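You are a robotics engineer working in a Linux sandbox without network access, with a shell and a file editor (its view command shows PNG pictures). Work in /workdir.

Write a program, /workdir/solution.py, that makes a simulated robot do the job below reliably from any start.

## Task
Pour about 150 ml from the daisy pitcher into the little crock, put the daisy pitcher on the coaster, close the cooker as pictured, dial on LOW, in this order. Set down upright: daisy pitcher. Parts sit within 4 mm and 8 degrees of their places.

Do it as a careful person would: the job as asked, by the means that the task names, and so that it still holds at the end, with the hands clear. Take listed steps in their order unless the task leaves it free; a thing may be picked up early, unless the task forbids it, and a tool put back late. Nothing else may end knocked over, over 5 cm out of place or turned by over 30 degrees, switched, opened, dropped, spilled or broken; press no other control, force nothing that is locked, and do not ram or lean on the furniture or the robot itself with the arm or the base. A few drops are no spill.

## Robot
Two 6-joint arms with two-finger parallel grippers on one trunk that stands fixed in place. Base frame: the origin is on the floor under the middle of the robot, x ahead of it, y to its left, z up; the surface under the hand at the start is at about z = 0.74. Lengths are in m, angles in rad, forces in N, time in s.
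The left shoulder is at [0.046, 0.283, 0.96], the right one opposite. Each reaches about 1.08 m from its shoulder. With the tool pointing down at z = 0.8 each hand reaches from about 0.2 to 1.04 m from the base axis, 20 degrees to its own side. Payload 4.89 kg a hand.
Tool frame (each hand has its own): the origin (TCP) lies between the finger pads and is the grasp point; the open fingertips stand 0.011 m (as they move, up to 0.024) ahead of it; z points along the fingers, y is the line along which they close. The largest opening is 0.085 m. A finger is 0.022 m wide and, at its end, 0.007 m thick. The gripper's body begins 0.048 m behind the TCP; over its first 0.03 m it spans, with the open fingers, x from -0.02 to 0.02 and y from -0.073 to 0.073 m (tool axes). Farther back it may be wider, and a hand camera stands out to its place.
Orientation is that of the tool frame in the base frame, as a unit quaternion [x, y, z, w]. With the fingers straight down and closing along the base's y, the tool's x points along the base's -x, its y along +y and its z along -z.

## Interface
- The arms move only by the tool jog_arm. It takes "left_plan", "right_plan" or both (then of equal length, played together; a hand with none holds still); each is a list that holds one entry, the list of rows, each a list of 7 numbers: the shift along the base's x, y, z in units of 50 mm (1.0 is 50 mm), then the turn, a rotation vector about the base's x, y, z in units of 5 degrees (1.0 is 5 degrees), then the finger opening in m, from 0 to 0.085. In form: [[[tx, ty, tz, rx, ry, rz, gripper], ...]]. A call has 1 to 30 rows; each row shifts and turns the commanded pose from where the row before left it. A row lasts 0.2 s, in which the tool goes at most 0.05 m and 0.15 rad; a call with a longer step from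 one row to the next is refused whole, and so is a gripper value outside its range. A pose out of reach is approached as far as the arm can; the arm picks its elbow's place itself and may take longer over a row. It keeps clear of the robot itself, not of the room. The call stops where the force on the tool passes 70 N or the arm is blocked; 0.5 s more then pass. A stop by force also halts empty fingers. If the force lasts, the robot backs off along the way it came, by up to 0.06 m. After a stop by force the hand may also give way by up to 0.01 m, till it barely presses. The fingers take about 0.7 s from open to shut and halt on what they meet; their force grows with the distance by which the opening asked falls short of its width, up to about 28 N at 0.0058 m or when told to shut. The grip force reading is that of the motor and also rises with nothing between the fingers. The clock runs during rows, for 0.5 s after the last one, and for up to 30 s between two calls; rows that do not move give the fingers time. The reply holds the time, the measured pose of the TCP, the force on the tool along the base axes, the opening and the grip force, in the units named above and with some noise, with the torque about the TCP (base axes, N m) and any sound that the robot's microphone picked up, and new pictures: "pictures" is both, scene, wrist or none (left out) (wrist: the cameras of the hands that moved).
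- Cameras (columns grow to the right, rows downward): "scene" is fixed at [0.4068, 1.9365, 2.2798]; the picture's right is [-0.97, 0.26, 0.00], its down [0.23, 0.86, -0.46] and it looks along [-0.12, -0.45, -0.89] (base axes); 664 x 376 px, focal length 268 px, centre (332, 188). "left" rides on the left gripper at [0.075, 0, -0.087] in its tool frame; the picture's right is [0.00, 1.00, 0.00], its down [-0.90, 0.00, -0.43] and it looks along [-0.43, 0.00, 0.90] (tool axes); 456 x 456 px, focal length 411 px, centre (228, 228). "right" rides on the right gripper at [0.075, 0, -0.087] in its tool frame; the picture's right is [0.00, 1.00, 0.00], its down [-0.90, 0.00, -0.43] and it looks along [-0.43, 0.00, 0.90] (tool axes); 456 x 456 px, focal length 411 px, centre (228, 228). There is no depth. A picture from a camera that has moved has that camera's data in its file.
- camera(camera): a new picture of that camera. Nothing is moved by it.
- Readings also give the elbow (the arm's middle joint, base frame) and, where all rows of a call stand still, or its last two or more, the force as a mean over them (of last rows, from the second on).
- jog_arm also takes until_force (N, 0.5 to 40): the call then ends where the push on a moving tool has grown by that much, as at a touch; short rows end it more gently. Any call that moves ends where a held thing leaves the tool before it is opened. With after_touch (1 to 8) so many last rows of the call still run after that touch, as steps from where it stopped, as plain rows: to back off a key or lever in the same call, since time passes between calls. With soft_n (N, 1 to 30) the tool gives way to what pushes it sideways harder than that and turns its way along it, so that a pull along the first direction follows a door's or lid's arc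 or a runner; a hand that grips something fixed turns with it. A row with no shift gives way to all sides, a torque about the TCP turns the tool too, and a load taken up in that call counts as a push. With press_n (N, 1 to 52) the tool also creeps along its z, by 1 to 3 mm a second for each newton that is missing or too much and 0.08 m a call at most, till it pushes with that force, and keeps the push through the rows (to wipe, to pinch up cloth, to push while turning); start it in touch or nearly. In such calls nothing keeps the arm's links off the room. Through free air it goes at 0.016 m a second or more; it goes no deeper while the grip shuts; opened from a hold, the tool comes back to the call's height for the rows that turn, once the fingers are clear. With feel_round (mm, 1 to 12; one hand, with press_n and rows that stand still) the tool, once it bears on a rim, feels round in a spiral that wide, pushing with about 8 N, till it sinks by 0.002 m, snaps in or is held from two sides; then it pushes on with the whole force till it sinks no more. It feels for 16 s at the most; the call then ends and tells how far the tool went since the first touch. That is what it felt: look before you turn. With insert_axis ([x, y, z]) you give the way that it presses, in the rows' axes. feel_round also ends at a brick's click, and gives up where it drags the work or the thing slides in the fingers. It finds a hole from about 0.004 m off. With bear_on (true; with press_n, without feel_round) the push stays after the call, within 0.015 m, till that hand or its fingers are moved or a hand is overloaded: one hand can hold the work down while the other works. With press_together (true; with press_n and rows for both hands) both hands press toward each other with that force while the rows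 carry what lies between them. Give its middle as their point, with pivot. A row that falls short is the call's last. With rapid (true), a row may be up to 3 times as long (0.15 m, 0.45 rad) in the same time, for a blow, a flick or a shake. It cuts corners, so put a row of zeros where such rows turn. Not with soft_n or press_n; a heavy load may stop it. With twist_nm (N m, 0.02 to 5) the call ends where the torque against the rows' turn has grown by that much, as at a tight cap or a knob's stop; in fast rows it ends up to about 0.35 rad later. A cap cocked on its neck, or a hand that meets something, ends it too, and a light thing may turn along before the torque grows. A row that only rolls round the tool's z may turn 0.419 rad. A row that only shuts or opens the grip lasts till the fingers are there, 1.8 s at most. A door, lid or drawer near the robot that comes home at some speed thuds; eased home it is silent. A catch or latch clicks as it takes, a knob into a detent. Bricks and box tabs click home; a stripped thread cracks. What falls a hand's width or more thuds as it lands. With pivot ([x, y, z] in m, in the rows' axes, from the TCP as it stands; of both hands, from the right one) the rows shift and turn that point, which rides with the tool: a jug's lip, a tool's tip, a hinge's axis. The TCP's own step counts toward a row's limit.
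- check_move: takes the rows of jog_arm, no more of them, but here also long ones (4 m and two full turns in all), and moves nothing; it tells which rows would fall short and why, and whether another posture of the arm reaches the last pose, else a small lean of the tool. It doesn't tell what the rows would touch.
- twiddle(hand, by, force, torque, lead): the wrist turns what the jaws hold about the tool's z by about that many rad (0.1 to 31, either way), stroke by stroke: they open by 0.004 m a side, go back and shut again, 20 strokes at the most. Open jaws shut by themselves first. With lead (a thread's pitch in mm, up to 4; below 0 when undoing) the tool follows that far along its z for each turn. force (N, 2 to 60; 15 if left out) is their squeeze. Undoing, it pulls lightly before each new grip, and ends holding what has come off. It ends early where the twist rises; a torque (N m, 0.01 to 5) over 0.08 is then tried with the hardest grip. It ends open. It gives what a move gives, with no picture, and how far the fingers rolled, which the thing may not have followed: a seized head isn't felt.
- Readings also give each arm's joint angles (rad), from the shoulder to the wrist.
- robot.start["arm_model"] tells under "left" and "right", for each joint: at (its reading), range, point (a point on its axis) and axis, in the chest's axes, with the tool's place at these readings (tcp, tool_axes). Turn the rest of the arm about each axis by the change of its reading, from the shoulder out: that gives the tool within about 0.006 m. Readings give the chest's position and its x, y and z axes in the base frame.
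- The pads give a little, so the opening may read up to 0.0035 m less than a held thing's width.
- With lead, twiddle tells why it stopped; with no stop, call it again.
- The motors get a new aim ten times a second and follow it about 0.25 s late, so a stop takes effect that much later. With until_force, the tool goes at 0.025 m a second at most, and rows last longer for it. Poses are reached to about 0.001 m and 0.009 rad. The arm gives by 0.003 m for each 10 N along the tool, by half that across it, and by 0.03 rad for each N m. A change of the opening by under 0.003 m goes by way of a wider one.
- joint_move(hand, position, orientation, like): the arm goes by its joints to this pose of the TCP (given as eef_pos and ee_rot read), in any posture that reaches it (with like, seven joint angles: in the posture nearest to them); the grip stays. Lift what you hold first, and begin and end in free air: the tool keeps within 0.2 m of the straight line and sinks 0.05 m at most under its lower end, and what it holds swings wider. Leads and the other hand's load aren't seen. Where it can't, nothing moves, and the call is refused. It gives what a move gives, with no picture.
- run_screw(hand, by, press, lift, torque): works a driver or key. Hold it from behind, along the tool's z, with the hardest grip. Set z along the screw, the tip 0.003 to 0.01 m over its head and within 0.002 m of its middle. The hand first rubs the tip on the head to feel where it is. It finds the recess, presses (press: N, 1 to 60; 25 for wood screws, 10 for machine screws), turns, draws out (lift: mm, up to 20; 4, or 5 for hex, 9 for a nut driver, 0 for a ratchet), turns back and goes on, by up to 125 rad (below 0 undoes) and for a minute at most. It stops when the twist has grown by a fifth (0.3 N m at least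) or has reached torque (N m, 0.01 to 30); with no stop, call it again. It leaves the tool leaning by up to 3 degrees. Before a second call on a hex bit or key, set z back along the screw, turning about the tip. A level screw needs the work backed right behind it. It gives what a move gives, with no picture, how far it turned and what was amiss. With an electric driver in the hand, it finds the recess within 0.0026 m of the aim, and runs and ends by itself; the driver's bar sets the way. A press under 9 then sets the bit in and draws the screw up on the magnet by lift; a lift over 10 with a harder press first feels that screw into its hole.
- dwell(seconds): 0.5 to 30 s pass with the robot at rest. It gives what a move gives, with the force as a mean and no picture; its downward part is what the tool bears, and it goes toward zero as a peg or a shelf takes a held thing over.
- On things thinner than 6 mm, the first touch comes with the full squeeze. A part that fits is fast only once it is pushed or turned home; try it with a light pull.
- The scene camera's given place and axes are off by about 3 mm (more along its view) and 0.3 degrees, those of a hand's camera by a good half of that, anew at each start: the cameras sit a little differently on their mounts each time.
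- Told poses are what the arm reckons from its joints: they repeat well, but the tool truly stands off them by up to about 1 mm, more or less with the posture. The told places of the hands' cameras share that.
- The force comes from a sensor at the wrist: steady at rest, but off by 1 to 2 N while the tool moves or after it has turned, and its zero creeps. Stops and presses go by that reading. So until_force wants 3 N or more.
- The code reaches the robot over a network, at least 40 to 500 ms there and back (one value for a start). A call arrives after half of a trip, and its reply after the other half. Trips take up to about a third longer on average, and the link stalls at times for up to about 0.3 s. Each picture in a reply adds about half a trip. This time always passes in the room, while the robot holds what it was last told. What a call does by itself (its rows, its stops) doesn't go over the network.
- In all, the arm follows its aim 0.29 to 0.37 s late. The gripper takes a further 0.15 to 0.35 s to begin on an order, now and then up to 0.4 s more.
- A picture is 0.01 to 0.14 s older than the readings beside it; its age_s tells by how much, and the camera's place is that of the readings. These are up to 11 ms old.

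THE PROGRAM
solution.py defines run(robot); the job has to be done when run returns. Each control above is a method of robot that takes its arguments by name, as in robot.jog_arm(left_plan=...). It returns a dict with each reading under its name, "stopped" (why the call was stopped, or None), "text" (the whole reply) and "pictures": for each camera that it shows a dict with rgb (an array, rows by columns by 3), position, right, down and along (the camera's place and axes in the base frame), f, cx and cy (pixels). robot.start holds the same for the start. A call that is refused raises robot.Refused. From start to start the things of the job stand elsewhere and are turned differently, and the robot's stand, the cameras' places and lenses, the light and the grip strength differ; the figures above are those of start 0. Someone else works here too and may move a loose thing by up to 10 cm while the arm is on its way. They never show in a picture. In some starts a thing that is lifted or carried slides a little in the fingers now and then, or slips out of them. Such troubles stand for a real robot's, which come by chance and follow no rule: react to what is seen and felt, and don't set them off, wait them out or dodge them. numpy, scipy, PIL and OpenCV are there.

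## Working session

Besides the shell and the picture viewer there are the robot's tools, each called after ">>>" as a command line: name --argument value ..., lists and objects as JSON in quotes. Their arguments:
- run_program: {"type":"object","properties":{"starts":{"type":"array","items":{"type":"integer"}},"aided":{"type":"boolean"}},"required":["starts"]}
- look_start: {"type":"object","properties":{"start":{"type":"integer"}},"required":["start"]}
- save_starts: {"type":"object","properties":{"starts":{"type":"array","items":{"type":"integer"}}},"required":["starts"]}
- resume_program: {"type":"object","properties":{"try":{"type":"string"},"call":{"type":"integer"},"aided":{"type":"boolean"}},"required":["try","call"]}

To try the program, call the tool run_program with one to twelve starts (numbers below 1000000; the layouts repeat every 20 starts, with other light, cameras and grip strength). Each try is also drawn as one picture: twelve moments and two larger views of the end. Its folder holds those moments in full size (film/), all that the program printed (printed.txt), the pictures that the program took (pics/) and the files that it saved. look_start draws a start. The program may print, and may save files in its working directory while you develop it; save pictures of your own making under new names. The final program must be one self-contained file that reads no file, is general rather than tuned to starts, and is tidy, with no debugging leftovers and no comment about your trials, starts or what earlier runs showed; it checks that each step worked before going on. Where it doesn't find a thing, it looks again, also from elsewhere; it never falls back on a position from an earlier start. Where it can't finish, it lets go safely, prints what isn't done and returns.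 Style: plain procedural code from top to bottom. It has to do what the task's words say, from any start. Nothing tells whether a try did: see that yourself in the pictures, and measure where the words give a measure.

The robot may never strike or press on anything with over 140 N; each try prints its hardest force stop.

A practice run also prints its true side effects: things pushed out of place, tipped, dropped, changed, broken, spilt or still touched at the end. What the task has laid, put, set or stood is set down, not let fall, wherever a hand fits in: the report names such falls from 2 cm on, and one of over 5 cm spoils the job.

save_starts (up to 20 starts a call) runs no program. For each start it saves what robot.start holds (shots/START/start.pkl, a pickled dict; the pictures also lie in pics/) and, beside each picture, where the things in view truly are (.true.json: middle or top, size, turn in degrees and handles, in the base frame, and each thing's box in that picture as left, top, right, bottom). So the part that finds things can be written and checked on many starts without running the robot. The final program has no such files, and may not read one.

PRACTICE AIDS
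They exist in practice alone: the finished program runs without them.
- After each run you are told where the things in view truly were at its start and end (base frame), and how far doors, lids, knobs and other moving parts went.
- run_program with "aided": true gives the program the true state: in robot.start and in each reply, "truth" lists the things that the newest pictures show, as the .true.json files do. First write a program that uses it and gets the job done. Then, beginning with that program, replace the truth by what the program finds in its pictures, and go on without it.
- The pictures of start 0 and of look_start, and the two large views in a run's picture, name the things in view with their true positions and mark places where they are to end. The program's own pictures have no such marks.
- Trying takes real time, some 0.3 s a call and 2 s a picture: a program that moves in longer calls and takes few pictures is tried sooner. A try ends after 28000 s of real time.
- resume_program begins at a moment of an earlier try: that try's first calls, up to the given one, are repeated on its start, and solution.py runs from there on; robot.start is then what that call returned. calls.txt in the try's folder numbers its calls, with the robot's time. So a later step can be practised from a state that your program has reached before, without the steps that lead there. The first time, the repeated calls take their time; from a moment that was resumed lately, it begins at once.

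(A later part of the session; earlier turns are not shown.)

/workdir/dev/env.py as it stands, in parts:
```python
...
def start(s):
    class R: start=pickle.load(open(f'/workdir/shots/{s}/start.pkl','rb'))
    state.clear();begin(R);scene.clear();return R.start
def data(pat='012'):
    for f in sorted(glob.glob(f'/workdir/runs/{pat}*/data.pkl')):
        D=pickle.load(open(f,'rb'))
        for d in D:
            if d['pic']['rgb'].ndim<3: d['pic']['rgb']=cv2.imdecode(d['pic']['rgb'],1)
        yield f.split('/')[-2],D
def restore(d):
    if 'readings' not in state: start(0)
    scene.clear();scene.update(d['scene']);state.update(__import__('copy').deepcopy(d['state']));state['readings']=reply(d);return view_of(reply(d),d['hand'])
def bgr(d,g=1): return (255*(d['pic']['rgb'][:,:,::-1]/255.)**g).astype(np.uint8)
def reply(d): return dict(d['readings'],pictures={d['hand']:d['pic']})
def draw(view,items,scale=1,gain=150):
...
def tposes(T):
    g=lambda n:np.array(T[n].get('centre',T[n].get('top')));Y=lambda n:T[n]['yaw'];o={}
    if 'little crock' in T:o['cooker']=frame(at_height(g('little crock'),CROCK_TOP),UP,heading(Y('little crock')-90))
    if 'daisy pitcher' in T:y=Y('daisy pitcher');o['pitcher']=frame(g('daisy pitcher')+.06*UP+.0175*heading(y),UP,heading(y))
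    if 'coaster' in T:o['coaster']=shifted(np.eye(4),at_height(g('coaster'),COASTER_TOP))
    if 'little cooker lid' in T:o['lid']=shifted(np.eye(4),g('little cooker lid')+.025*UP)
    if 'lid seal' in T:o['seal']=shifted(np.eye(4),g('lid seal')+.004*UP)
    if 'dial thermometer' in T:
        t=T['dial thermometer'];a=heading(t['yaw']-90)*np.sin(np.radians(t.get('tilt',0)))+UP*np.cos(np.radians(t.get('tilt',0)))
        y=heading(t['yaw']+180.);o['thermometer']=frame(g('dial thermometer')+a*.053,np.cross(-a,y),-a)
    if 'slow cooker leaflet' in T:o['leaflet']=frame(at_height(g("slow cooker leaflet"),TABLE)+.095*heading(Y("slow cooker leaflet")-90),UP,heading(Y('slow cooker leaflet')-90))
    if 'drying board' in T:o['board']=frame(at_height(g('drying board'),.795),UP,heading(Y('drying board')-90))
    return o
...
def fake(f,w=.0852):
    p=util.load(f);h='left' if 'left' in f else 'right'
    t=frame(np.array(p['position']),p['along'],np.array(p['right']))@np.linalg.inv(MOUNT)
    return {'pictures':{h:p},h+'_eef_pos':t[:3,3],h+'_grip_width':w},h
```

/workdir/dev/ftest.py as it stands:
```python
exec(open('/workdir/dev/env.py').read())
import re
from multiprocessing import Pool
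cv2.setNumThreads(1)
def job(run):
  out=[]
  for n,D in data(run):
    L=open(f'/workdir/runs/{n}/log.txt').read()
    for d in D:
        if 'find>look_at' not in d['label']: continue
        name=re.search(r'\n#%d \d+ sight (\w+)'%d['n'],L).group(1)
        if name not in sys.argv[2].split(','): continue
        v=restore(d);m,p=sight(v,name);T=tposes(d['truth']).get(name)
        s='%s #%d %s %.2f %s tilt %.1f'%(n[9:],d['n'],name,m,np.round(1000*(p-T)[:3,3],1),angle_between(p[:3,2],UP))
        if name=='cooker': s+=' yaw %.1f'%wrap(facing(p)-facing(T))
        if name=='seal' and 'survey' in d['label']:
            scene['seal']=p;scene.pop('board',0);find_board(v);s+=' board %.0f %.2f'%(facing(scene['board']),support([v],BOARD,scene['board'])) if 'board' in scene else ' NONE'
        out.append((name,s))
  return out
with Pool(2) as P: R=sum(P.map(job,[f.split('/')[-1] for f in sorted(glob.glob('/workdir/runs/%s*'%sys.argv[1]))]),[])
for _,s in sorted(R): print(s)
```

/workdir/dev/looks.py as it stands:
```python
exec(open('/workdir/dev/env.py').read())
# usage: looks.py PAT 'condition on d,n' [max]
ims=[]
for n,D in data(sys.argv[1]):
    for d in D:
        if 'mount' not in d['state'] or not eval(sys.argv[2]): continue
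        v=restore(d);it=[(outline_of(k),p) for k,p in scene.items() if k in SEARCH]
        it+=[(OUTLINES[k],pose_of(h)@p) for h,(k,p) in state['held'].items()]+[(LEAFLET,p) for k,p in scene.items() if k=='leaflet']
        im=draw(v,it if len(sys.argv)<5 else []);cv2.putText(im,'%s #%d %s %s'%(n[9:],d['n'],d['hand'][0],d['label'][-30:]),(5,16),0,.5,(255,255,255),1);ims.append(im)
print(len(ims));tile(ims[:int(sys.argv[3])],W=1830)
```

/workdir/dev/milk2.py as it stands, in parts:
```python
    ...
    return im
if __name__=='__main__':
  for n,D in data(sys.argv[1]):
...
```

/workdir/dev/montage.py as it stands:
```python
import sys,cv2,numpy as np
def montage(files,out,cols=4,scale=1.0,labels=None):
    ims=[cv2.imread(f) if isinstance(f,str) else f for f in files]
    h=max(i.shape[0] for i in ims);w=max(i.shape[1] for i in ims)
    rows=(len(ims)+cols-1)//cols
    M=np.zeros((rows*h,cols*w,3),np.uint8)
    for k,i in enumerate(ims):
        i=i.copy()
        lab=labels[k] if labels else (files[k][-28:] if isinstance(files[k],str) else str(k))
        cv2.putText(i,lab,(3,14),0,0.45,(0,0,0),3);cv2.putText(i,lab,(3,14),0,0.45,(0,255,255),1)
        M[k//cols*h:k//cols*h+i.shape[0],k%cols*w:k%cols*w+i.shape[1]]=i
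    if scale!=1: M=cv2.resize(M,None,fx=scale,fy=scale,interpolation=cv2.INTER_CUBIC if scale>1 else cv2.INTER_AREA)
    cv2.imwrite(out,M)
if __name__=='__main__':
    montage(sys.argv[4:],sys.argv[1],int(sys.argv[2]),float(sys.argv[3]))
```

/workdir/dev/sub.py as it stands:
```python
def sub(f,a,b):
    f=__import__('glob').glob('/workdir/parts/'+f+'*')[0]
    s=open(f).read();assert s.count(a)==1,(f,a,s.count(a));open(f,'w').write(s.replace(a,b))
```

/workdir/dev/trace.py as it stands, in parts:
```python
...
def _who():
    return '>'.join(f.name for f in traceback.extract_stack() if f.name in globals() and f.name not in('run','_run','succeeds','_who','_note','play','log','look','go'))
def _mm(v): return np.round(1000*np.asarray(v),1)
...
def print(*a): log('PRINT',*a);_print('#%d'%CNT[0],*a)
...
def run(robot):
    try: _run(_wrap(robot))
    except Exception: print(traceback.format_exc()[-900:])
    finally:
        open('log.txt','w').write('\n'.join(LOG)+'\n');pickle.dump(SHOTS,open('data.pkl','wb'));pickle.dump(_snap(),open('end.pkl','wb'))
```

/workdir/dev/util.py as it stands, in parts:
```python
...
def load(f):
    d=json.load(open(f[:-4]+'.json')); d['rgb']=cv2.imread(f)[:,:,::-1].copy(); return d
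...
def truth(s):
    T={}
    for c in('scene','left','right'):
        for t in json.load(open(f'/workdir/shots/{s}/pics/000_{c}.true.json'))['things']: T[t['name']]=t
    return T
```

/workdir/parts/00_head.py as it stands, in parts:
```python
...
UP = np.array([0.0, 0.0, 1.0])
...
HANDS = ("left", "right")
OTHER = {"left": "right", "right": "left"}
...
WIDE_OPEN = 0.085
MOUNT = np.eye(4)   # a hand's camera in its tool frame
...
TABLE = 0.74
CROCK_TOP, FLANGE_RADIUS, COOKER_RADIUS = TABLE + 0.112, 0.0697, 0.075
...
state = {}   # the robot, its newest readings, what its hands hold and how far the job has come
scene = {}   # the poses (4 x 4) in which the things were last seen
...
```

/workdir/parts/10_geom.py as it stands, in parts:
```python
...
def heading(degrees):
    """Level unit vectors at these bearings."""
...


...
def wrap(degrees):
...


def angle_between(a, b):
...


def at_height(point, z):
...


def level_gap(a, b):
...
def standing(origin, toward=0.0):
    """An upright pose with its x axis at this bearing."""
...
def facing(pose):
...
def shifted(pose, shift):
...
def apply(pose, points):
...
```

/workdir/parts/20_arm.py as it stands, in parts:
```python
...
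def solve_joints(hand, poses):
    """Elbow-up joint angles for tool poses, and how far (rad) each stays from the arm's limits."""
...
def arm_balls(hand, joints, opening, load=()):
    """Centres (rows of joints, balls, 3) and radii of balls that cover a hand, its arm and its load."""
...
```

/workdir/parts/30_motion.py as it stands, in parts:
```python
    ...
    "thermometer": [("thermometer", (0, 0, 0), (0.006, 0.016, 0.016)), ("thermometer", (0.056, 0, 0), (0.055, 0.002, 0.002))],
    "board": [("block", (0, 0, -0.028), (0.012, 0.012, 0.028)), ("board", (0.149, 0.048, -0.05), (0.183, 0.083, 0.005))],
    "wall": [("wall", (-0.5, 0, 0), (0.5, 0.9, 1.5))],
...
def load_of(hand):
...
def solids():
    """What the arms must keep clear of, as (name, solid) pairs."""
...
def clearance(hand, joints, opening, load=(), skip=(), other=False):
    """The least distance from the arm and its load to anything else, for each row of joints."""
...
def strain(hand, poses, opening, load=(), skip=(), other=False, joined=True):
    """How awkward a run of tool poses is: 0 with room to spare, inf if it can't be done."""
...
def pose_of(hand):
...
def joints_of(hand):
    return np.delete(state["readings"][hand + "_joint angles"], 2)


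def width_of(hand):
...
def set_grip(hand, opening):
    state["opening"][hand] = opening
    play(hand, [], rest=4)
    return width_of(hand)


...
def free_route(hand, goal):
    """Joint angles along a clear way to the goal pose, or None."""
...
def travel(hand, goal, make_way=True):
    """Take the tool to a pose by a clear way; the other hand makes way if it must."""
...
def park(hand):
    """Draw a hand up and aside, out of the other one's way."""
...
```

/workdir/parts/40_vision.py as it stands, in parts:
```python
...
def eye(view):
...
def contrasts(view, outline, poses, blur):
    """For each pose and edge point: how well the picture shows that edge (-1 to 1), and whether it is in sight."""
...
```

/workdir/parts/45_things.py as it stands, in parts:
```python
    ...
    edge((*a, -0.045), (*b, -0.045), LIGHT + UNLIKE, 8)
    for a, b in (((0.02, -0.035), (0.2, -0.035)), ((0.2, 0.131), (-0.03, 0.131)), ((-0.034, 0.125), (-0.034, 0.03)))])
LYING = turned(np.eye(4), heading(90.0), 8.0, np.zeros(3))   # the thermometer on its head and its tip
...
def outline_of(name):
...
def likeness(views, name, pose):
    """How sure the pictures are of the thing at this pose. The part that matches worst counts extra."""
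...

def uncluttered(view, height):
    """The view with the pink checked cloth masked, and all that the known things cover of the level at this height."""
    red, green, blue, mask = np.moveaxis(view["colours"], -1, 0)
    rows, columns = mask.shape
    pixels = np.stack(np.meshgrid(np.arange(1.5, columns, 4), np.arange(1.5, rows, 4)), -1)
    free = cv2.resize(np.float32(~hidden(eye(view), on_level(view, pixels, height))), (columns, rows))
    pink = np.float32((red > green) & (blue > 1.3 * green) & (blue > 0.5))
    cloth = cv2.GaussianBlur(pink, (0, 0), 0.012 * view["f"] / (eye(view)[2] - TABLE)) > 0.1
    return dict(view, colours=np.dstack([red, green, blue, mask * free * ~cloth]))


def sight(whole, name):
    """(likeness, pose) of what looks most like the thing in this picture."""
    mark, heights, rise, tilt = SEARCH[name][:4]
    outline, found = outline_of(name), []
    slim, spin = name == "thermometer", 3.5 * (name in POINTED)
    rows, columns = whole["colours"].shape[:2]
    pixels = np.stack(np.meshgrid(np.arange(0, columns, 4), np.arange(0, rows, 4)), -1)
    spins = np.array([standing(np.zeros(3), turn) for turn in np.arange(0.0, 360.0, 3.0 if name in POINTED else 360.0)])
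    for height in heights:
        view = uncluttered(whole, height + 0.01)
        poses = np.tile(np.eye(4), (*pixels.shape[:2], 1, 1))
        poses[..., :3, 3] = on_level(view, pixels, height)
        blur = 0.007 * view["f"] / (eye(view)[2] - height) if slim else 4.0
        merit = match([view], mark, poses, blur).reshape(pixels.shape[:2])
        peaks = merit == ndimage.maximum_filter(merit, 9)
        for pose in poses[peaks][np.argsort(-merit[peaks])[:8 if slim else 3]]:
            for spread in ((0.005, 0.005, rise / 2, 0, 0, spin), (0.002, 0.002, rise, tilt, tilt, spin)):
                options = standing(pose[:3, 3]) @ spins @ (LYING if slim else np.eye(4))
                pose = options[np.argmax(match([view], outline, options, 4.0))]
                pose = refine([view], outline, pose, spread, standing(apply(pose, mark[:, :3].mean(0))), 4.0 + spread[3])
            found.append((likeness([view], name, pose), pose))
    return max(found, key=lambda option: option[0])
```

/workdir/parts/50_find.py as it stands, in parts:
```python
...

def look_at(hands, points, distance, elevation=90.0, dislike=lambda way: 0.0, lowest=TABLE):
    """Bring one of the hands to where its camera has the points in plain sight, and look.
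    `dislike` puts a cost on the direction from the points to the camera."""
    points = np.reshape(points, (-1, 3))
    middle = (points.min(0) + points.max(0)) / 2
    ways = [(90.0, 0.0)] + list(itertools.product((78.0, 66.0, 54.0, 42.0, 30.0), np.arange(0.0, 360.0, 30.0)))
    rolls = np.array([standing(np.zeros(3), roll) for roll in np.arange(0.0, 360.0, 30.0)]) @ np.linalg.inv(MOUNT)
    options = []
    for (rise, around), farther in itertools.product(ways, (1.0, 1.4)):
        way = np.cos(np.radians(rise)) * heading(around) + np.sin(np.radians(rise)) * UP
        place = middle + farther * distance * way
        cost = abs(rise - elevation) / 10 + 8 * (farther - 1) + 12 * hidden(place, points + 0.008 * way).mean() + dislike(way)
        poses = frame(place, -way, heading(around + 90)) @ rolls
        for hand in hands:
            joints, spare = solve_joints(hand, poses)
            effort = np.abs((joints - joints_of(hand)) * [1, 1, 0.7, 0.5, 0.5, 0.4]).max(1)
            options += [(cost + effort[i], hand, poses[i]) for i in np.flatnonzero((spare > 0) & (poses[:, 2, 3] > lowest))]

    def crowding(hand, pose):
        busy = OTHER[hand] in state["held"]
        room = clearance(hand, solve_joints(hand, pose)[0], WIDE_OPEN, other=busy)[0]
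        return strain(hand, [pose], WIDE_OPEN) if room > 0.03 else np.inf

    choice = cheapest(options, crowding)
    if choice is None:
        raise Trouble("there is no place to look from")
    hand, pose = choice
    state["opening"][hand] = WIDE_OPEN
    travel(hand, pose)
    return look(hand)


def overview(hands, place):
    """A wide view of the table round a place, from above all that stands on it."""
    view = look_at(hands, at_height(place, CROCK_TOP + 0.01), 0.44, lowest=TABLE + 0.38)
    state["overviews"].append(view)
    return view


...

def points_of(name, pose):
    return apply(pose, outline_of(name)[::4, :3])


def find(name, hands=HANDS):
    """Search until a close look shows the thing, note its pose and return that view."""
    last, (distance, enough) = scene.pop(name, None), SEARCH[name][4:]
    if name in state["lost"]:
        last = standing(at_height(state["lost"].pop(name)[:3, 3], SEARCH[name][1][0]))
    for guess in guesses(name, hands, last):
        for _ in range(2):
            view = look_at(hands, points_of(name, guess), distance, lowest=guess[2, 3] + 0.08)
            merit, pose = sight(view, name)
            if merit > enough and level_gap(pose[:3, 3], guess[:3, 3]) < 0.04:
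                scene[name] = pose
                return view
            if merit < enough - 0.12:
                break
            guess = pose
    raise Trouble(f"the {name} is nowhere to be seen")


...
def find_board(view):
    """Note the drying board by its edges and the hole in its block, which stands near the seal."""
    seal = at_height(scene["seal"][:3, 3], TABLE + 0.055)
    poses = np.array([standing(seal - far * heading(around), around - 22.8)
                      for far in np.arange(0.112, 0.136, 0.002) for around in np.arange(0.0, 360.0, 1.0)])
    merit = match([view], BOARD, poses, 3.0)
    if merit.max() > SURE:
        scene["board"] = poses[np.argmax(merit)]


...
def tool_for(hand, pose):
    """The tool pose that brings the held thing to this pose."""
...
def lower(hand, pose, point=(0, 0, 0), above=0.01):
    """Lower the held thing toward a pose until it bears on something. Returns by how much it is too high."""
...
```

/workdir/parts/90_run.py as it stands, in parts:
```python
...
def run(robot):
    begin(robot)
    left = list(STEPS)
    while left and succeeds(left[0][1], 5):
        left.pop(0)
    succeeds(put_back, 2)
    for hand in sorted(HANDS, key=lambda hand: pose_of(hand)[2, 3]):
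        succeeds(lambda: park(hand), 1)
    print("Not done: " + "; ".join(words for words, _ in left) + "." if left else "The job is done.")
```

View /workdir/view/a.png

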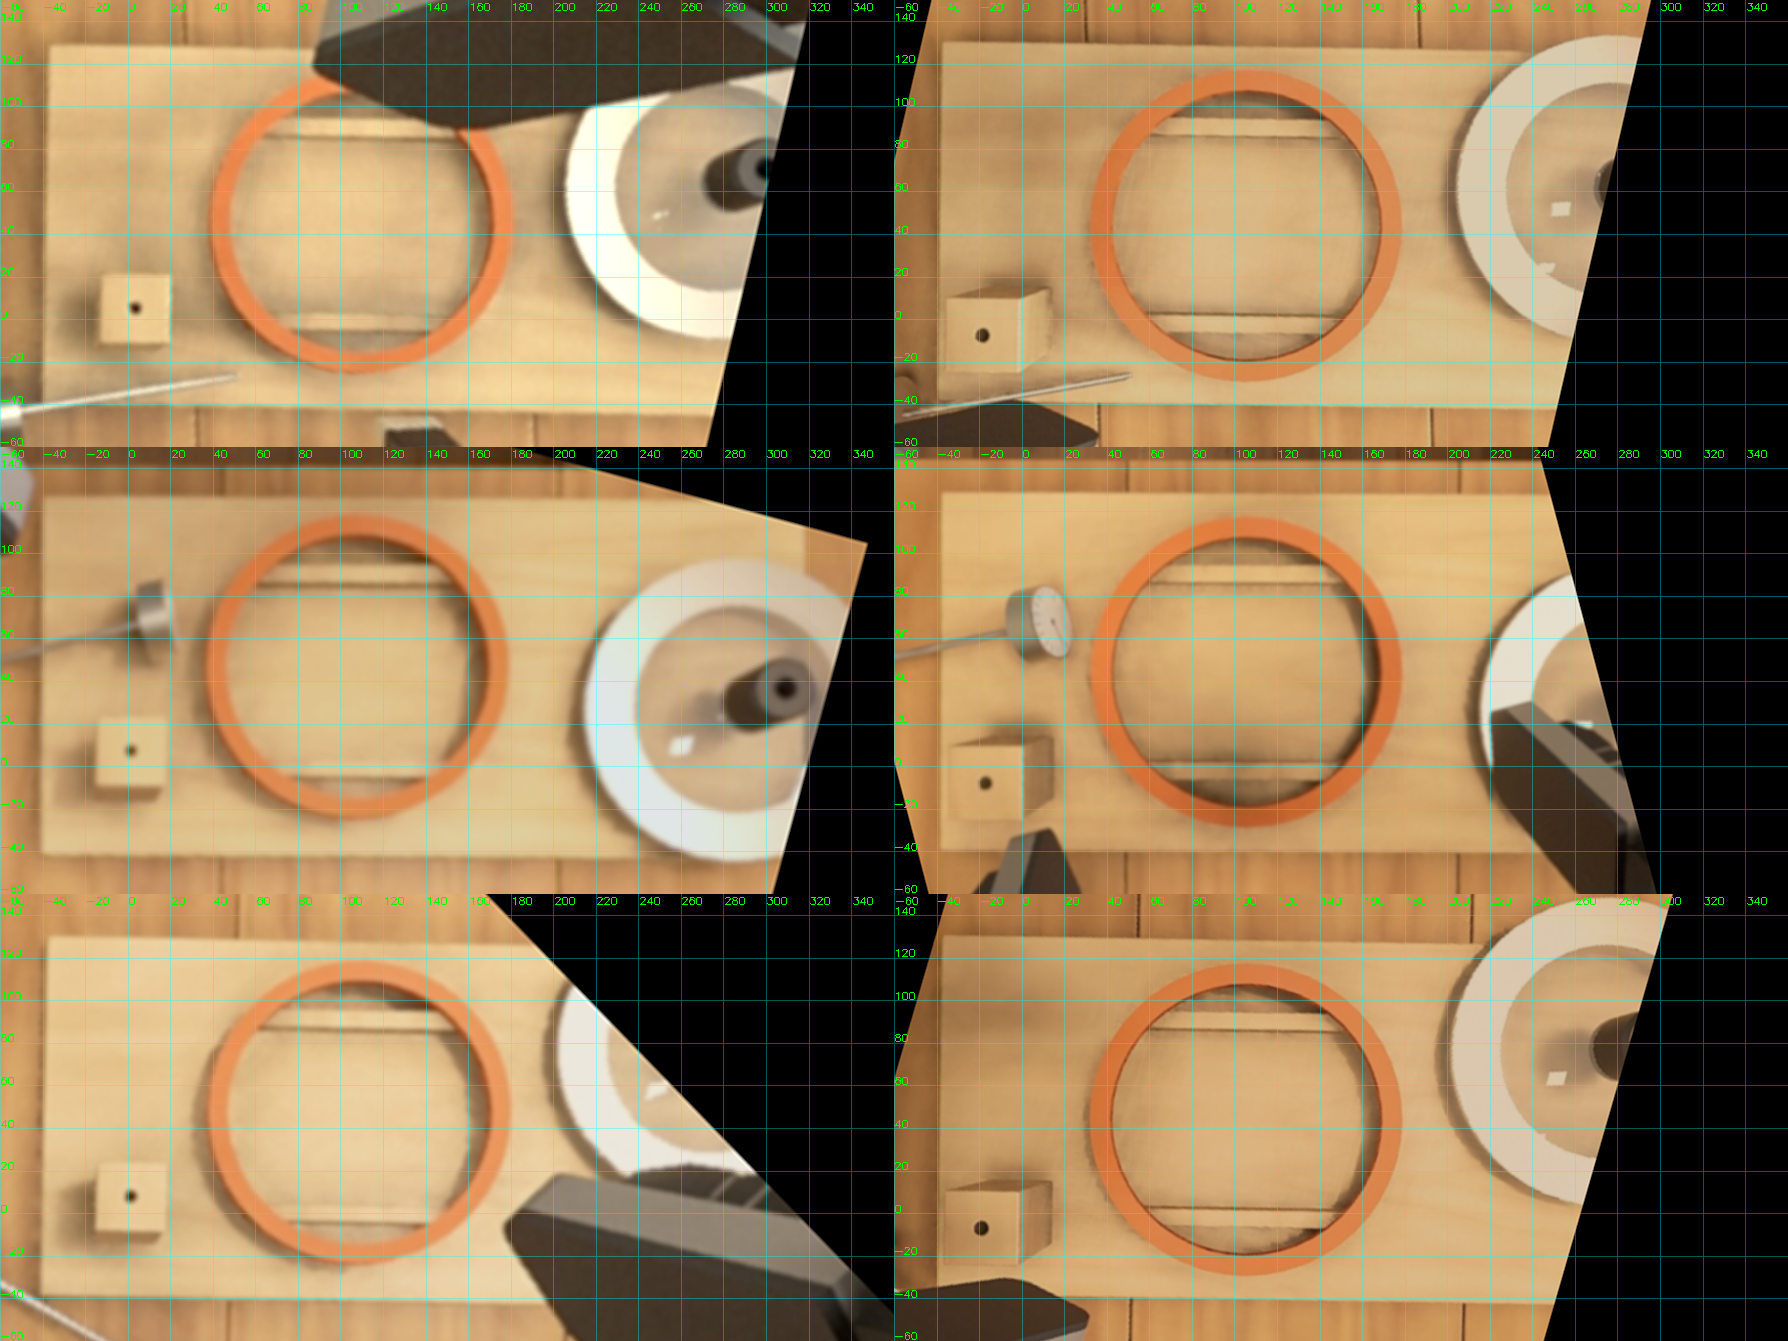

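```bash
cd /workdir && python3 - <<'E'
exec(open('dev/sub.py').read())
sub('45','(((0.02, -0.035), (0.2, -0.035)), ((0.2, 0.131), (-0.03, 0.131)), ((-0.034, 0.125), (-0.034, 0.03)))','(((0.02, -0.039), (0.2, -0.039)), ((0.2, 0.13), (-0.03, 0.13)), ((-0.038, 0.125), (-0.038, 0.03)))')
sub('30','(0.012, 0.012, 0.028)), ("board", (0.149, 0.048, -0.05), (0.183, 0.083, 0.005))','(0.015, 0.015, 0.028)), ("board", (0.14, 0.045, -0.05), (0.178, 0.085, 0.005))')
sub('50','around - 22.8)','around - 23.2)')
sub('50','np.arange(0.112, 0.136, 0.002)','np.arange(0.11, 0.121, 0.002)')
sub('45','''(0.002, 0.002, rise, tilt, tilt, spin)):''','''(0.002, 0.002, rise, 0, 0, spin)):''')
sub('45','''spread, standing(apply(pose, mark[:, :3].mean(0))), 4.0 + spread[3])
            found.append((likeness([view], name, pose), pose))
''','''spread, standing(pose[:3, 3]))
            found.append((likeness([view], name, pose), pose))
            if tilt:
                pivot = standing(apply(pose, mark[:, :3].mean(0)))
                pose = refine([view], outline, pose, (0.003, 0.003, rise / 2, tilt, tilt, 0), pivot, 10.0, 18)
                found.append((likeness([view], name, pose) - 0.04, pose))
''')
sub('45','''def uncluttered(''','''def screened(viewpoint, points, hand):
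    """Which of the points lie behind this arm or what it holds."""
    centres, radii = arm_balls(hand, joints_of(hand), width_of(hand), load_of(hand))
    rays, offsets = points - viewpoint, centres[0] - viewpoint
    along = np.clip(rays @ offsets.T / (rays ** 2).sum(1, keepdims=True), 0, 1)
    return (np.linalg.norm(offsets - along[..., None] * rays[:, None], axis=-1) < radii).any(1)


def uncluttered(''')
sub('50','''            options += [(cost + effort[i], hand''','''            if OTHER[hand] in state["held"]:
                effort += 12 * screened(place, points, OTHER[hand]).mean()
            options += [(cost + effort[i], hand''')
sub('50','''    hand, pose = choice
    state["opening"]''','''    hand, pose = choice
    if OTHER[hand] not in state["held"] and screened((pose @ MOUNT)[:3, 3], points, OTHER[hand]).any():
        park(OTHER[hand])
    state["opening"]''')
sub('50','''    view = look_at(hands, at_height(place, CROCK_TOP + 0.01), 0.44''','''    view = look_at(hands, at_height(place, CROCK_TOP + 0.01) + 0.08 * heading(np.arange(0.0, 360.0, 45.0)), 0.44''')
E
python3 dev/ftest.py 014 seal,lid | awk '$4>.5' | cut -c1-70 | paste - - 
cat > dev/mock.py <<'E'
exec(open('/workdir/dev/env.py').read())
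import traceback,io,contextlib
from multiprocessing import Pool
cv2.setNumThreads(1)
TH={}
for x in pickle.load(open('/workdir/view/stest_thermometer.pkl','rb')):
    if x[2]=='thermometer' and x[4]<.015 and x[3]>TH.get(x[0]%20,(0,))[0]: TH[x[0]%20]=(x[3],x[6])
def who(): return '>'.join(f.name for f in traceback.extract_stack() if 'parts' in f.filename and f.name not in('run','succeeds','play','look','go'))
M={}
def world_of(s):
    ends=[f for f in sorted(glob.glob('/workdir/runs/01[4-9]*/end.pkl')+glob.glob('/workdir/runs/0[2-9]*/end.pkl')) if int(f.split('start')[1].split('/')[0])%20==s]
    for e in ends:
        D=next(data(e.split('/')[-2]+'/../'+e.split('/')[-2]))[1]
        S=[d['scene'] for d in D if len(d['scene'])>=9 or 'thermometer' in d['scene'] and 'pitcher' in d['scene']]+[pickle.load(open(e,'rb'))['scene']]
        if 'pitcher' in S[0] and 'thermometer' in S[0]:
            W=S[0];V=[restore(d) for d in D if 'overview' in d['label']];break
    else:
        T=util.truth(s);T.update(util.truth(100+s));W=tposes(T);V=[];W['thermometer']=TH[s][1] if s in TH else W.get('thermometer');W.pop('board',0)
        if 'leaflet' not in W: W['leaflet']=standing(at_height(apply(W['cooker'],[-.29,.08,0]),TABLE),facing(W['cooker']))
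        W['wall']=standing(W['leaflet'][:3,3]-.25*W['cooker'][:3,0],facing(W['cooker']))
        if 'lid' not in W: W['lid']=standing(at_height(W['seal'][:3,3]+.17*W['cooker'][:3,0],.8))
        if W['thermometer'] is None: W['thermometer']=standing(at_height(apply(W['cooker'],[-.15,.1,0]),.757),90)@LYING
    if 'board' not in W or abs(wrap(facing(W['board'])-facing(W['cooker'])))>30: f=facing(W['cooker']);W['board']=standing(at_height(W['seal'][:3,3],.795)-.115*heading(f+23.2),f)
    return dict(W),V
class Mock:
    class Refused(Exception): pass
    def __init__(s,n):
        s.start=pickle.load(open(f'/workdir/shots/{n}/start.pkl','rb'));s.r={k:v for k,v in s.start.items() if k!='pictures'};s.n=0;s.pics=0
    def jog_arm(s,pictures=None,until_force=None,**k):
        (key,(rows,)),=k.items();h=key[:-5];r=s.r=dict(s.r,stopped=None);s.n+=1
        P=np.eye(4);P[:3,:3]=Rotation.from_quat(r[h+'_ee_rot']).as_matrix();P[:3,3]=r[h+'_eef_pos'];Ps=[P]
        assert 0<len(rows)<=30
        for row in rows:
            P=shifted(P,np.array(row[:3])*.05);P[:3,:3]=Rotation.from_rotvec(np.radians(5*np.array(row[3:6]))).as_matrix()@P[:3,:3];Ps.append(P)
        if until_force and h in state['held'] and 'lower' in who():
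            z=P[2,3]+.0115;Ps=[shifted(p,max(0,z-p[2,3])*UP) for p in Ps];P=Ps[-1];r['stopped']='force'
        q,sp=solve_joints(h,Ps)
        if sp.min()<-.02: print('  LIMIT',h,who(),'%.2f'%sp.min(),q[sp.argmin()].round(2))
        if np.abs(np.diff(q,axis=0)).max()>.4: print('  JUMP',h,who())
        w=rows[-1][6]
        if 'take' in who() and w==0 or h in state['held']: w=M['width']
        old=dict(scene);scene.update({k:v for k,v in M['W'].items() if k not in scene and k not in [n for n,_ in state['held'].values()]})
        skip=[] if 'travel' in who() or 'pitcher' in who() and 'take' not in who() and 'lower' not in who() and 'release' not in who() and 'raise' not in who() else [n for n,_ in solids() if n not in('leaflet','wall','trunk')]
        c=clearance(h,q,w,load_of(h),skip,other=True);scene.clear();scene.update(old)
        if c.min()<0: print('  HIT',h,who(),'%.3f'%c.min())
        r.update({h+'_eef_pos':P[:3,3],h+'_ee_rot':Rotation.from_matrix(P[:3,:3]).as_quat(),h+'_grip_width':w,h+'_joint angles':np.insert(q[-1],2,0),'clock':r['clock']+.9+.2*len(rows)})
        if pictures:
            s.pics+=1;c=P@MOUNT;r=dict(r,pictures={h:dict(rgb=np.full((456,456,3),(200,140,80),np.uint8),along=c[:3,2],right=c[:3,0],f=411,cx=228,cy=228)})
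        return r
def frac(v,o,p):
    X=apply(p,o[:,:3]);far=[h for h in HANDS if np.linalg.norm(pose_of(h)[:3,3]-v['tool'][:3,3])>.001]
    return (contrasts(v,o,p[None],2)[1][0]&~(screened(eye(v),X,far[0]) if len(far)==1 else np.zeros(len(X),bool))).mean()
_take,_release,_bare=take,release,bare_table
def take(name,hand,grip,opening,width,way): M['width']=width;_take(name,hand,grip,opening,width,way);M['s']+=' %s:%s%.0f'%(name[:4],hand[0],angle_between(pose_of(hand)[:3,2],-UP))
def release(hand,back=.06): n=state['held'][hand][0];_release(hand,back);M['W'][n]=scene[n]
def sight(v,name): return .9*frac(v,outline_of(name),M['W'][name]),M['W'][name]
def refine(v,o,p,*a,**k): return p
def calibrate(*a): pass
def support(vs,o,p):
    f=[frac(v,o,p) for v in vs]
    if min(f)<M.get('low',.45): print('  seen',np.round(f,2),who())
    return .9 if sum(f)>.2 else 0
def find_leaflet(): scene.update(leaflet=M['W']['leaflet'],wall=M['W']['wall'])
def find_board(v): scene['board']=M['W']['board']
def milk_in(v,p): M['m']=M.get('m',0)+1;return 180 if M['m']==1 else 30
def best_of(v,p,vals,f):
    if 'dial' in who(): M['d']=M.get('d',-90)+90;support(v,f(0),p);return M['d'],.9
    if vals[0]==-40: support(v,f(0),p);return 0,.9
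    side=90. if f(0)[0,1]>0 else -90.;a=0 if side in M['shut'] else 70;support(v,f(a),p);return a,.9
_shut=shut_clip
def shut_clip(side): _shut(side);M['shut'].append(side)
def bare_table(place):
    o=state['overviews'];state['overviews']=M['V']+o[:2];r=_bare(place);state['overviews']=o;return r
def job(s):
    out=io.StringIO();t=time.time()
    with contextlib.redirect_stdout(out):
        try:
            W,V=world_of(s);M.clear();M.update(W=W,V=V,shut=[],s='');state.clear();scene.clear();R=Mock(s);run(R)
        except Exception: print(traceback.format_exc()[-700:])
    print('== %d: %d calls %d pics %.0fs +%.0fs%s\n%s'%(s,R.n,R.pics,R.r['clock'],time.time()-t,M['s'],''.join(dict.fromkeys(out.getvalue().replace('The job is done.\n','').splitlines(True)))),end='',flush=True)
if __name__=='__main__':
    with Pool(2) as P: P.map(job,eval(sys.argv[1]),1)
E
export OMP_NUM_THREADS=1 OPENBLAS_NUM_THREADS=1; python3 dev/mock.py "[1,3]"
```

```text
40 #14 lid 0.96 [-0.5 -0.2 -0. ] tilt 0.0	41 #15 lid 0.94 [-1.3  1.3 -0.5] tilt 0.0
42 #18 lid 0.70 [-1.   0.2 -2.3] tilt 1.3	42 #20 lid 0.97 [0.4 0.3 0.9] tilt 0.0
43 #14 lid 0.74 [-1.4  1.  -2.1] tilt 1.4	43 #16 lid 0.96 [-0.1  0.4  0.6] tilt 0.0
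44 #15 lid 0.96 [-0.6 -0.7  0.4] tilt 0.0	45 #16 lid 0.86 [-1.   4.2 -0.2] tilt 9.4
45 #18 lid 0.86 [-0.9  4.  -0.3] tilt 9.4	45 #36 lid 0.87 [-0.8  4.1 -0.1] tilt 9.3
45 #38 lid 0.87 [-1.   4.1 -0.5] tilt 9.2	45 #51 lid 0.87 [-1.   4.3 -0.1] tilt 9.4
45 #53 lid 0.87 [-1.1  4.3 -0.4] tilt 9.3	45 #75 lid 0.88 [-0.8  4.7 -0.5] tilt 9.3
45 #77 lid 0.88 [-1.   4.3 -0.6] tilt 9.3	45 #79 lid 0.88 [-0.9  4.5 -0.1] tilt 9.4
45 #81 lid 0.88 [-1.   4.6 -0.2] tilt 9.3	45 #83 lid 0.89 [-1.   4.6 -0.3] tilt 9.3
45 #85 lid 0.87 [-0.9  4.5 -0.6] tilt 9.3	45 #89 lid 0.88 [-0.9  4.8 -0.3] tilt 9.3
45 #91 lid 0.87 [-0.8  4.4 -0.5] tilt 9.4	45 #99 lid 0.88 [-0.9  4.6 -0.3] tilt 9.2
46 #16 lid 0.97 [-0.2  0.2  0.5] tilt 0.0	50 #16 lid 0.96 [-0.5  0.7  0.4] tilt 0.0
52 #14 lid 0.96 [ 0.3 -0.3  0.1] tilt 0.0	55 #18 lid 0.97 [-0.8  0.6  0.7] tilt 0.0
57 #28 lid 0.84 [-0.2  0.5 -0.5] tilt 0.0	58 #24 lid 0.94 [ 0.4 -0.9 -0. ] tilt 0.0
40 #12 seal 0.89 [-0.2 -1.2 -1.9] tilt 0.0 board 133 0.95	41 #13 seal 0.91 [-1.1  0.2 -1.6] tilt 0.0 board 135 0.94
42 #12 seal 0.92 [-0.2  0.2 -0.6] tilt 0.0 board 171 0.95	43 #12 seal 0.89 [-0.8  0.3 -1. ] tilt 0.0 board 136 0.94
44 #13 seal 0.92 [ 0.2 -0.3 -1.4] tilt 0.0 board 137 0.95	45 #14 seal 0.90 [-0.9 -0.6 -0.9] tilt 0.0 board 137 0.96
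45 #73 seal 0.84 [-0.6 -0.2 -1.8] tilt 0.0 board 137 0.95	46 #14 seal 0.89 [ 0.6  0.4 -0.8] tilt 0.0 board 132 0.95
50 #14 seal 0.91 [-0.   0.5 -1.3] tilt 0.0 board 134 0.95	52 #12 seal 0.92 [-0.4 -1.2 -1.5] tilt 0.0 board 133 0.93
55 #16 seal 0.90 [-0.4  1.4 -0.6] tilt 0.0 board 140 0.95	57 #12 seal 0.92 [ 0.3  0.6 -1. ] tilt 0.0 board 180 0.94
58 #14 seal 0.91 [ 0.3 -0.4 -1.2] tilt 0.0 board 124 0.90	
== 3: 311 calls 78 pics 797s +19s pitc:l28 seal:r0 lid:r0 ther:r20 ther:r20 ther:r20 ther:r25 ther:r25
  seen [0.34 0.43] fit_seal>fit_part>lay_on_crock>check_hold
  seen [0.81 0.28] fit_lid>fit_part>lay_on_crock>check_hold
  seen [0.9 0.3] fit_thermometer>check_hold
  seen [0.9  0.35] fit_thermometer>check_hold
Trouble: the thermometer isn't in the knob.
Not done: stand the thermometer in the lid; turn the dial to LOW.
== 1: 316 calls 78 pics 812s +19s pitc:l36 seal:r1 lid:r0 ther:r30 ther:r30 ther:r30 ther:r30 ther:r25
  seen [0.34 0.42] fit_seal>fit_part>lay_on_crock>check_hold
  seen [0.81 0.34] fit_lid>fit_part>lay_on_crock>check_hold
  seen [1.   0.35] fit_thermometer>check_hold
Trouble: the thermometer isn't in the knob.
  seen [0.95 0.35] fit_thermometer>check_hold
Not done: stand the thermometer in the lid; turn the dial to LOW.
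```

```bash
cd /workdir && python3 - <<'E'
s=open('dev/mock.py').read()
s=s.replace("z=P[2,3]+.0115;Ps=","z=M['z'];r['stopped']='force' if P[2,3]<z else None;Ps=").replace(";P=Ps[-1];r['stopped']='force'",";P=Ps[-1]")
s=s.replace("def sight(v","_lower=lower\ndef lower(h,p,*a,**k): M['z']=tool_for(h,p)[2,3];return _lower(h,p,*a,**k)\ndef sight(v")
s=s.replace("    f=[frac(v,o,p) for v in vs]\n","    held=state['held']\n    if 'check_hold' in who(): state['held']={}\n    f=[frac(v,o,p) for v in vs];state['held']=held\n")
s=s.replace("min(f)<M.get('low',.45)","f[-1]<.6")
open('dev/mock.py','w').write(s)
E
export OMP_NUM_THREADS=1 OPENBLAS_NUM_THREADS=1; timeout 570 python3 dev/mock.py "range(20)"
```

```text
== 1: 153 calls 41 pics 397s +9s pitc:l36 seal:r1 lid:r0 ther:r30
  seen [0.52] fit_seal>fit_part>lay_on_crock>take>confirm
  seen [0.55] shut_clips>inspect_cooker
== 0: 124 calls 27 pics 279s +12s pitc:r10 pitc:l28 pitc:l28 pitc:l28 pitc:l28 pitc:l28
Trouble: there is no clear way for the right hand.
Not done: pour 150 ml into the crock; put the pitcher on the coaster; lay the seal on the crock; put the lid on; shut the clips; stand the thermometer in the lid; turn the dial to LOW.
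== 2: 164 calls 41 pics 436s +11s pitc:l28 seal:l0 lid:l0 ther:l25
  seen [0.55] fit_seal>fit_part>lay_on_crock>take>confirm
== 3: 153 calls 41 pics 406s +10s pitc:l28 seal:r0 lid:r0 ther:r20
  seen [0.54] fit_seal>fit_part>lay_on_crock>take>confirm
  seen [0.55] shut_clips>inspect_cooker
== 4: 150 calls 41 pics 380s +9s pitc:l28 seal:r0 lid:r0 ther:l30
  seen [0.52] fit_seal>fit_part>lay_on_crock>take>confirm
== 5: 106 calls 24 pics 231s +10s pitc:l28 pitc:l28 pitc:l28 pitc:l28 pitc:l28
Trouble: there is no clear way for the right hand.
  HIT left put_back>stand_pitcher -0.003
Not done: pour 150 ml into the crock; put the pitcher on the coaster; lay the seal on the crock; put the lid on; shut the clips; stand the thermometer in the lid; turn the dial to LOW.
== 6: 122 calls 27 pics 283s +9s pitc:l0 pitc:l28 pitc:l28 pitc:l28 pitc:l28 pitc:l28
  seen [0.58] pour>stand_pitcher>check_hold
Trouble: there is no clear way for the right hand.
Not done: pour 150 ml into the crock; put the pitcher on the coaster; lay the seal on the crock; put the lid on; shut the clips; stand the thermometer in the lid; turn the dial to LOW.
== 7: 153 calls 33 pics 395s +10s pitc:l28 seal:r0 lid:l0 lid:l0 lid:l0 lid:l0 lid:l0
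  seen [0.54] fit_seal>fit_part>lay_on_crock>take>confirm
Trouble: there is no clear way for the right hand.
Not done: put the lid on; shut the clips; stand the thermometer in the lid; turn the dial to LOW.
== 8: 149 calls 41 pics 392s +9s pitc:l28 seal:r0 lid:r0 ther:l30
  seen [0.54] fit_seal>fit_part>lay_on_crock>take>confirm
  seen [0.55] shut_clips>inspect_cooker
== 9: 154 calls 33 pics 391s +9s pitc:l28 seal:r0 lid:l0 lid:l0 lid:l0 lid:l0 lid:l0
  seen [0.54] fit_seal>fit_part>lay_on_crock>take>confirm
Trouble: there is no clear way for the right hand.
Not done: put the lid on; shut the clips; stand the thermometer in the lid; turn the dial to LOW.
== 10: 124 calls 27 pics 287s +13s pitc:l20 pitc:r36 pitc:r36 pitc:r36 pitc:r36 pitc:r36
Trouble: there is no clear way for the left hand.
Not done: pour 150 ml into the crock; put the pitcher on the coaster; lay the seal on the crock; put the lid on; shut the clips; stand the thermometer in the lid; turn the dial to LOW.
== 11: 140 calls 39 pics 354s +12s pitc:l28 seal:r0 lid:r0 ther:r5
  seen [0.55] fit_seal>fit_part>lay_on_crock>take>confirm
  seen [0.55] shut_clips>inspect_cooker
Trouble: there is no clear way for the right hand.
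Not done: turn the dial to LOW.
== 12: 108 calls 24 pics 259s +8s pitc:l28 pitc:l28 pitc:l28 pitc:l28 pitc:l28
Trouble: there is no clear way for the right hand.
Not done: pour 150 ml into the crock; put the pitcher on the coaster; lay the seal on the crock; put the lid on; shut the clips; stand the thermometer in the lid; turn the dial to LOW.
== 13: 150 calls 41 pics 392s +9s pitc:l20 seal:r0 lid:r0 ther:r30
  seen [0.55] fit_seal>fit_part>lay_on_crock>take>confirm
== 14: 149 calls 33 pics 362s +9s pitc:l28 seal:r0 lid:l0 lid:l0 lid:l0 lid:l0 lid:l0
  seen [0.54] fit_seal>fit_part>lay_on_crock>take>confirm
Trouble: there is no clear way for the right hand.
Not done: put the lid on; shut the clips; stand the thermometer in the lid; turn the dial to LOW.
== 15: 183 calls 42 pics 499s +14s pitc:r50 pitc:l28 seal:r1 lid:r0 ther:r10
  seen [0.55] fit_seal>fit_part>lay_on_crock>take>confirm
  seen [0.55] shut_clips>inspect_cooker
Trouble: there is no clear way for the right hand.
Not done: turn the dial to LOW.
== 16: 153 calls 41 pics 407s +9s pitc:l28 seal:r0 lid:r0 ther:r30
  seen [0.54] fit_seal>fit_part>lay_on_crock>take>confirm
  seen [0.55] shut_clips>inspect_cooker
== 18: 151 calls 41 pics 391s +9s pitc:l20 seal:r0 lid:r0 ther:r20
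  seen [0.55] fit_seal>fit_part>lay_on_crock>take>confirm
  seen [0.55] shut_clips>inspect_cooker
== 17: 159 calls 42 pics 387s +14s pitc:l28 seal:r0 lid:r0 ther:r41 ther:r10
  seen [0.52] fit_seal>fit_part>lay_on_crock>take>confirm
  seen [0.25] shut_clips>inspect_cooker
Trouble: there is no clear way for the right hand.
Not done: turn the dial to LOW.
== 19: 151 calls 41 pics 391s +9s pitc:l28 seal:r0 lid:r0 ther:r30
  seen [0.54] fit_seal>fit_part>lay_on_crock>take>confirm
  seen [0.55] shut_clips>inspect_cooker
```

```bash
cd /workdir && python3 - <<'E'
exec(open('dev/sub.py').read())
sub('50','''        for hand in hands:
            joints, spare = solve_joints(hand, poses)
            effort = np.abs((joints - joints_of(hand)) * [1, 1, 0.7, 0.5, 0.5, 0.4]).max(1)
''','''        local = (points - place) @ (poses @ MOUNT)[:, :3, :3]
        across, down = np.abs(local[..., 0]) / local[..., 2], local[..., 1] / local[..., 2]
        missed = (np.maximum(across, np.abs(down)) > 0.5) | ((across > 0.32) & (down > 0.09))
        for hand in hands:
            joints, spare = solve_joints(hand, poses)
            effort = np.abs((joints - joints_of(hand)) * [1, 1, 0.7, 0.5, 0.5, 0.4]).max(1) + 10 * missed.mean(1)
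''')
sub('50','''        return strain(hand, [pose], WIDE_OPEN) if room > 0.03 else np.inf

    choice''','''        if room < 0.03 or (busy and free_route(hand, pose) is None):
            return np.inf
        return strain(hand, [pose], WIDE_OPEN)

    state["opening"].update({hand: WIDE_OPEN for hand in hands})
    choice''')
sub('50','''    state["opening"][hand] = WIDE_OPEN
    travel(hand, pose)
    return look''','''    travel(hand, pose)
    return look''')
sub('50','''def points_of(name, pose):
    return apply(pose, outline_of(name)[::4, :3])
''','''def points_of(name, pose):
    """What a look at the thing should show; of a part on the cooker, that too."""
    points = apply(pose, outline_of(name)[::4, :3])
    if name in ("seal", "lid") and level_gap(pose[:3, 3], scene["cooker"][:3, 3]) < 0.03:
        return np.vstack([points, points_of("cooker", scene["cooker"])])
    return points
''')
sub('50','''    middle = (points.min(0) + points.max(0)) / 2
''','''    middle = (points.min(0) + points.max(0)) / 2 if middle is None else middle
''')
sub('50','dislike=lambda way: 0.0, lowest=TABLE):','dislike=lambda way: 0.0, lowest=TABLE, middle=None):')
sub('50','''            view = look_at(hands, points_of(name, guess), distance, lowest=guess[2, 3] + 0.08)
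''','''            middle = None if name == "thermometer" else guess[:3, 3]
            view = look_at(hands, points_of(name, guess), distance, lowest=guess[2, 3] + 0.08, middle=middle)
''')
sub('30','''    state["opening"][hand] = opening
    travel(hand, goal)''','''    if opening != state["opening"][hand]:
        set_grip(hand, opening)
    travel(hand, goal)''')
E
sed -i 's/f\[-1\]<.6/f[-1]<.5/' dev/mock.py
export OMP_NUM_THREADS=1 OPENBLAS_NUM_THREADS=1; timeout 570 python3 dev/mock.py "range(20)"
```

```text
== 1: 165 calls 41 pics 441s +10s pitc:l36 seal:r1 lid:r0 ther:r30
== 0: 177 calls 44 pics 465s +15s pitc:r10 pitc:l28 seal:r0 lid:l0 ther:r25
== 2: 171 calls 41 pics 450s +13s pitc:l28 seal:l0 lid:l0 ther:l25
== 3: 158 calls 41 pics 418s +11s pitc:l28 seal:r0 lid:r0 ther:r20
== 4: 156 calls 41 pics 401s +11s pitc:l28 seal:r0 lid:r0 ther:l30
== 5: 150 calls 39 pics 404s +18s pitc:l28 seal:r1 lid:r9 ther:r5
Trouble: there is no clear way for the right hand.
Not done: turn the dial to LOW.
== 6: 188 calls 45 pics 481s +22s pitc:l0 pitc:l28 seal:r1 lid:l0 ther:r41 ther:r0
Trouble: there is no clear way for the right hand.
Not done: turn the dial to LOW.
== 7: 160 calls 41 pics 419s +12s pitc:l28 seal:r0 lid:l0 ther:r30
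== 8: 157 calls 41 pics 418s +11s pitc:l28 seal:r0 lid:r0 ther:l30
== 9: 162 calls 41 pics 426s +12s pitc:l28 seal:r0 lid:l0 ther:r30
== 10: 189 calls 44 pics 509s +14s pitc:l20 pitc:r36 seal:r1 lid:r0 ther:r25
== 11: 145 calls 39 pics 366s +14s pitc:l28 seal:r0 lid:r0 ther:r5
Trouble: there is no clear way for the right hand.
Not done: turn the dial to LOW.
== 13: 161 calls 41 pics 424s +10s pitc:l20 seal:r0 lid:r0 ther:r30
== 12: 159 calls 39 pics 423s +14s pitc:l28 seal:r0 lid:r0 ther:r15
Trouble: there is no clear way for the right hand.
Not done: turn the dial to LOW.
== 14: 158 calls 41 pics 417s +11s pitc:l28 seal:r0 lid:l0 ther:r25
== 15: 185 calls 42 pics 496s +15s pitc:r50 pitc:l28 seal:r1 lid:r0 ther:r10
Trouble: there is no clear way for the right hand.
Not done: turn the dial to LOW.
== 16: 159 calls 41 pics 419s +10s pitc:l28 seal:r0 lid:r0 ther:r30
== 17: 164 calls 42 pics 396s +14s pitc:l28 seal:r0 lid:r0 ther:r41 ther:r10
Trouble: there is no clear way for the right hand.
Not done: turn the dial to LOW.
== 18: 159 calls 41 pics 419s +8s pitc:l20 seal:r0 lid:r0 ther:r20
== 19: 160 calls 41 pics 425s +8s pitc:l28 seal:r0 lid:r0 ther:r30
```

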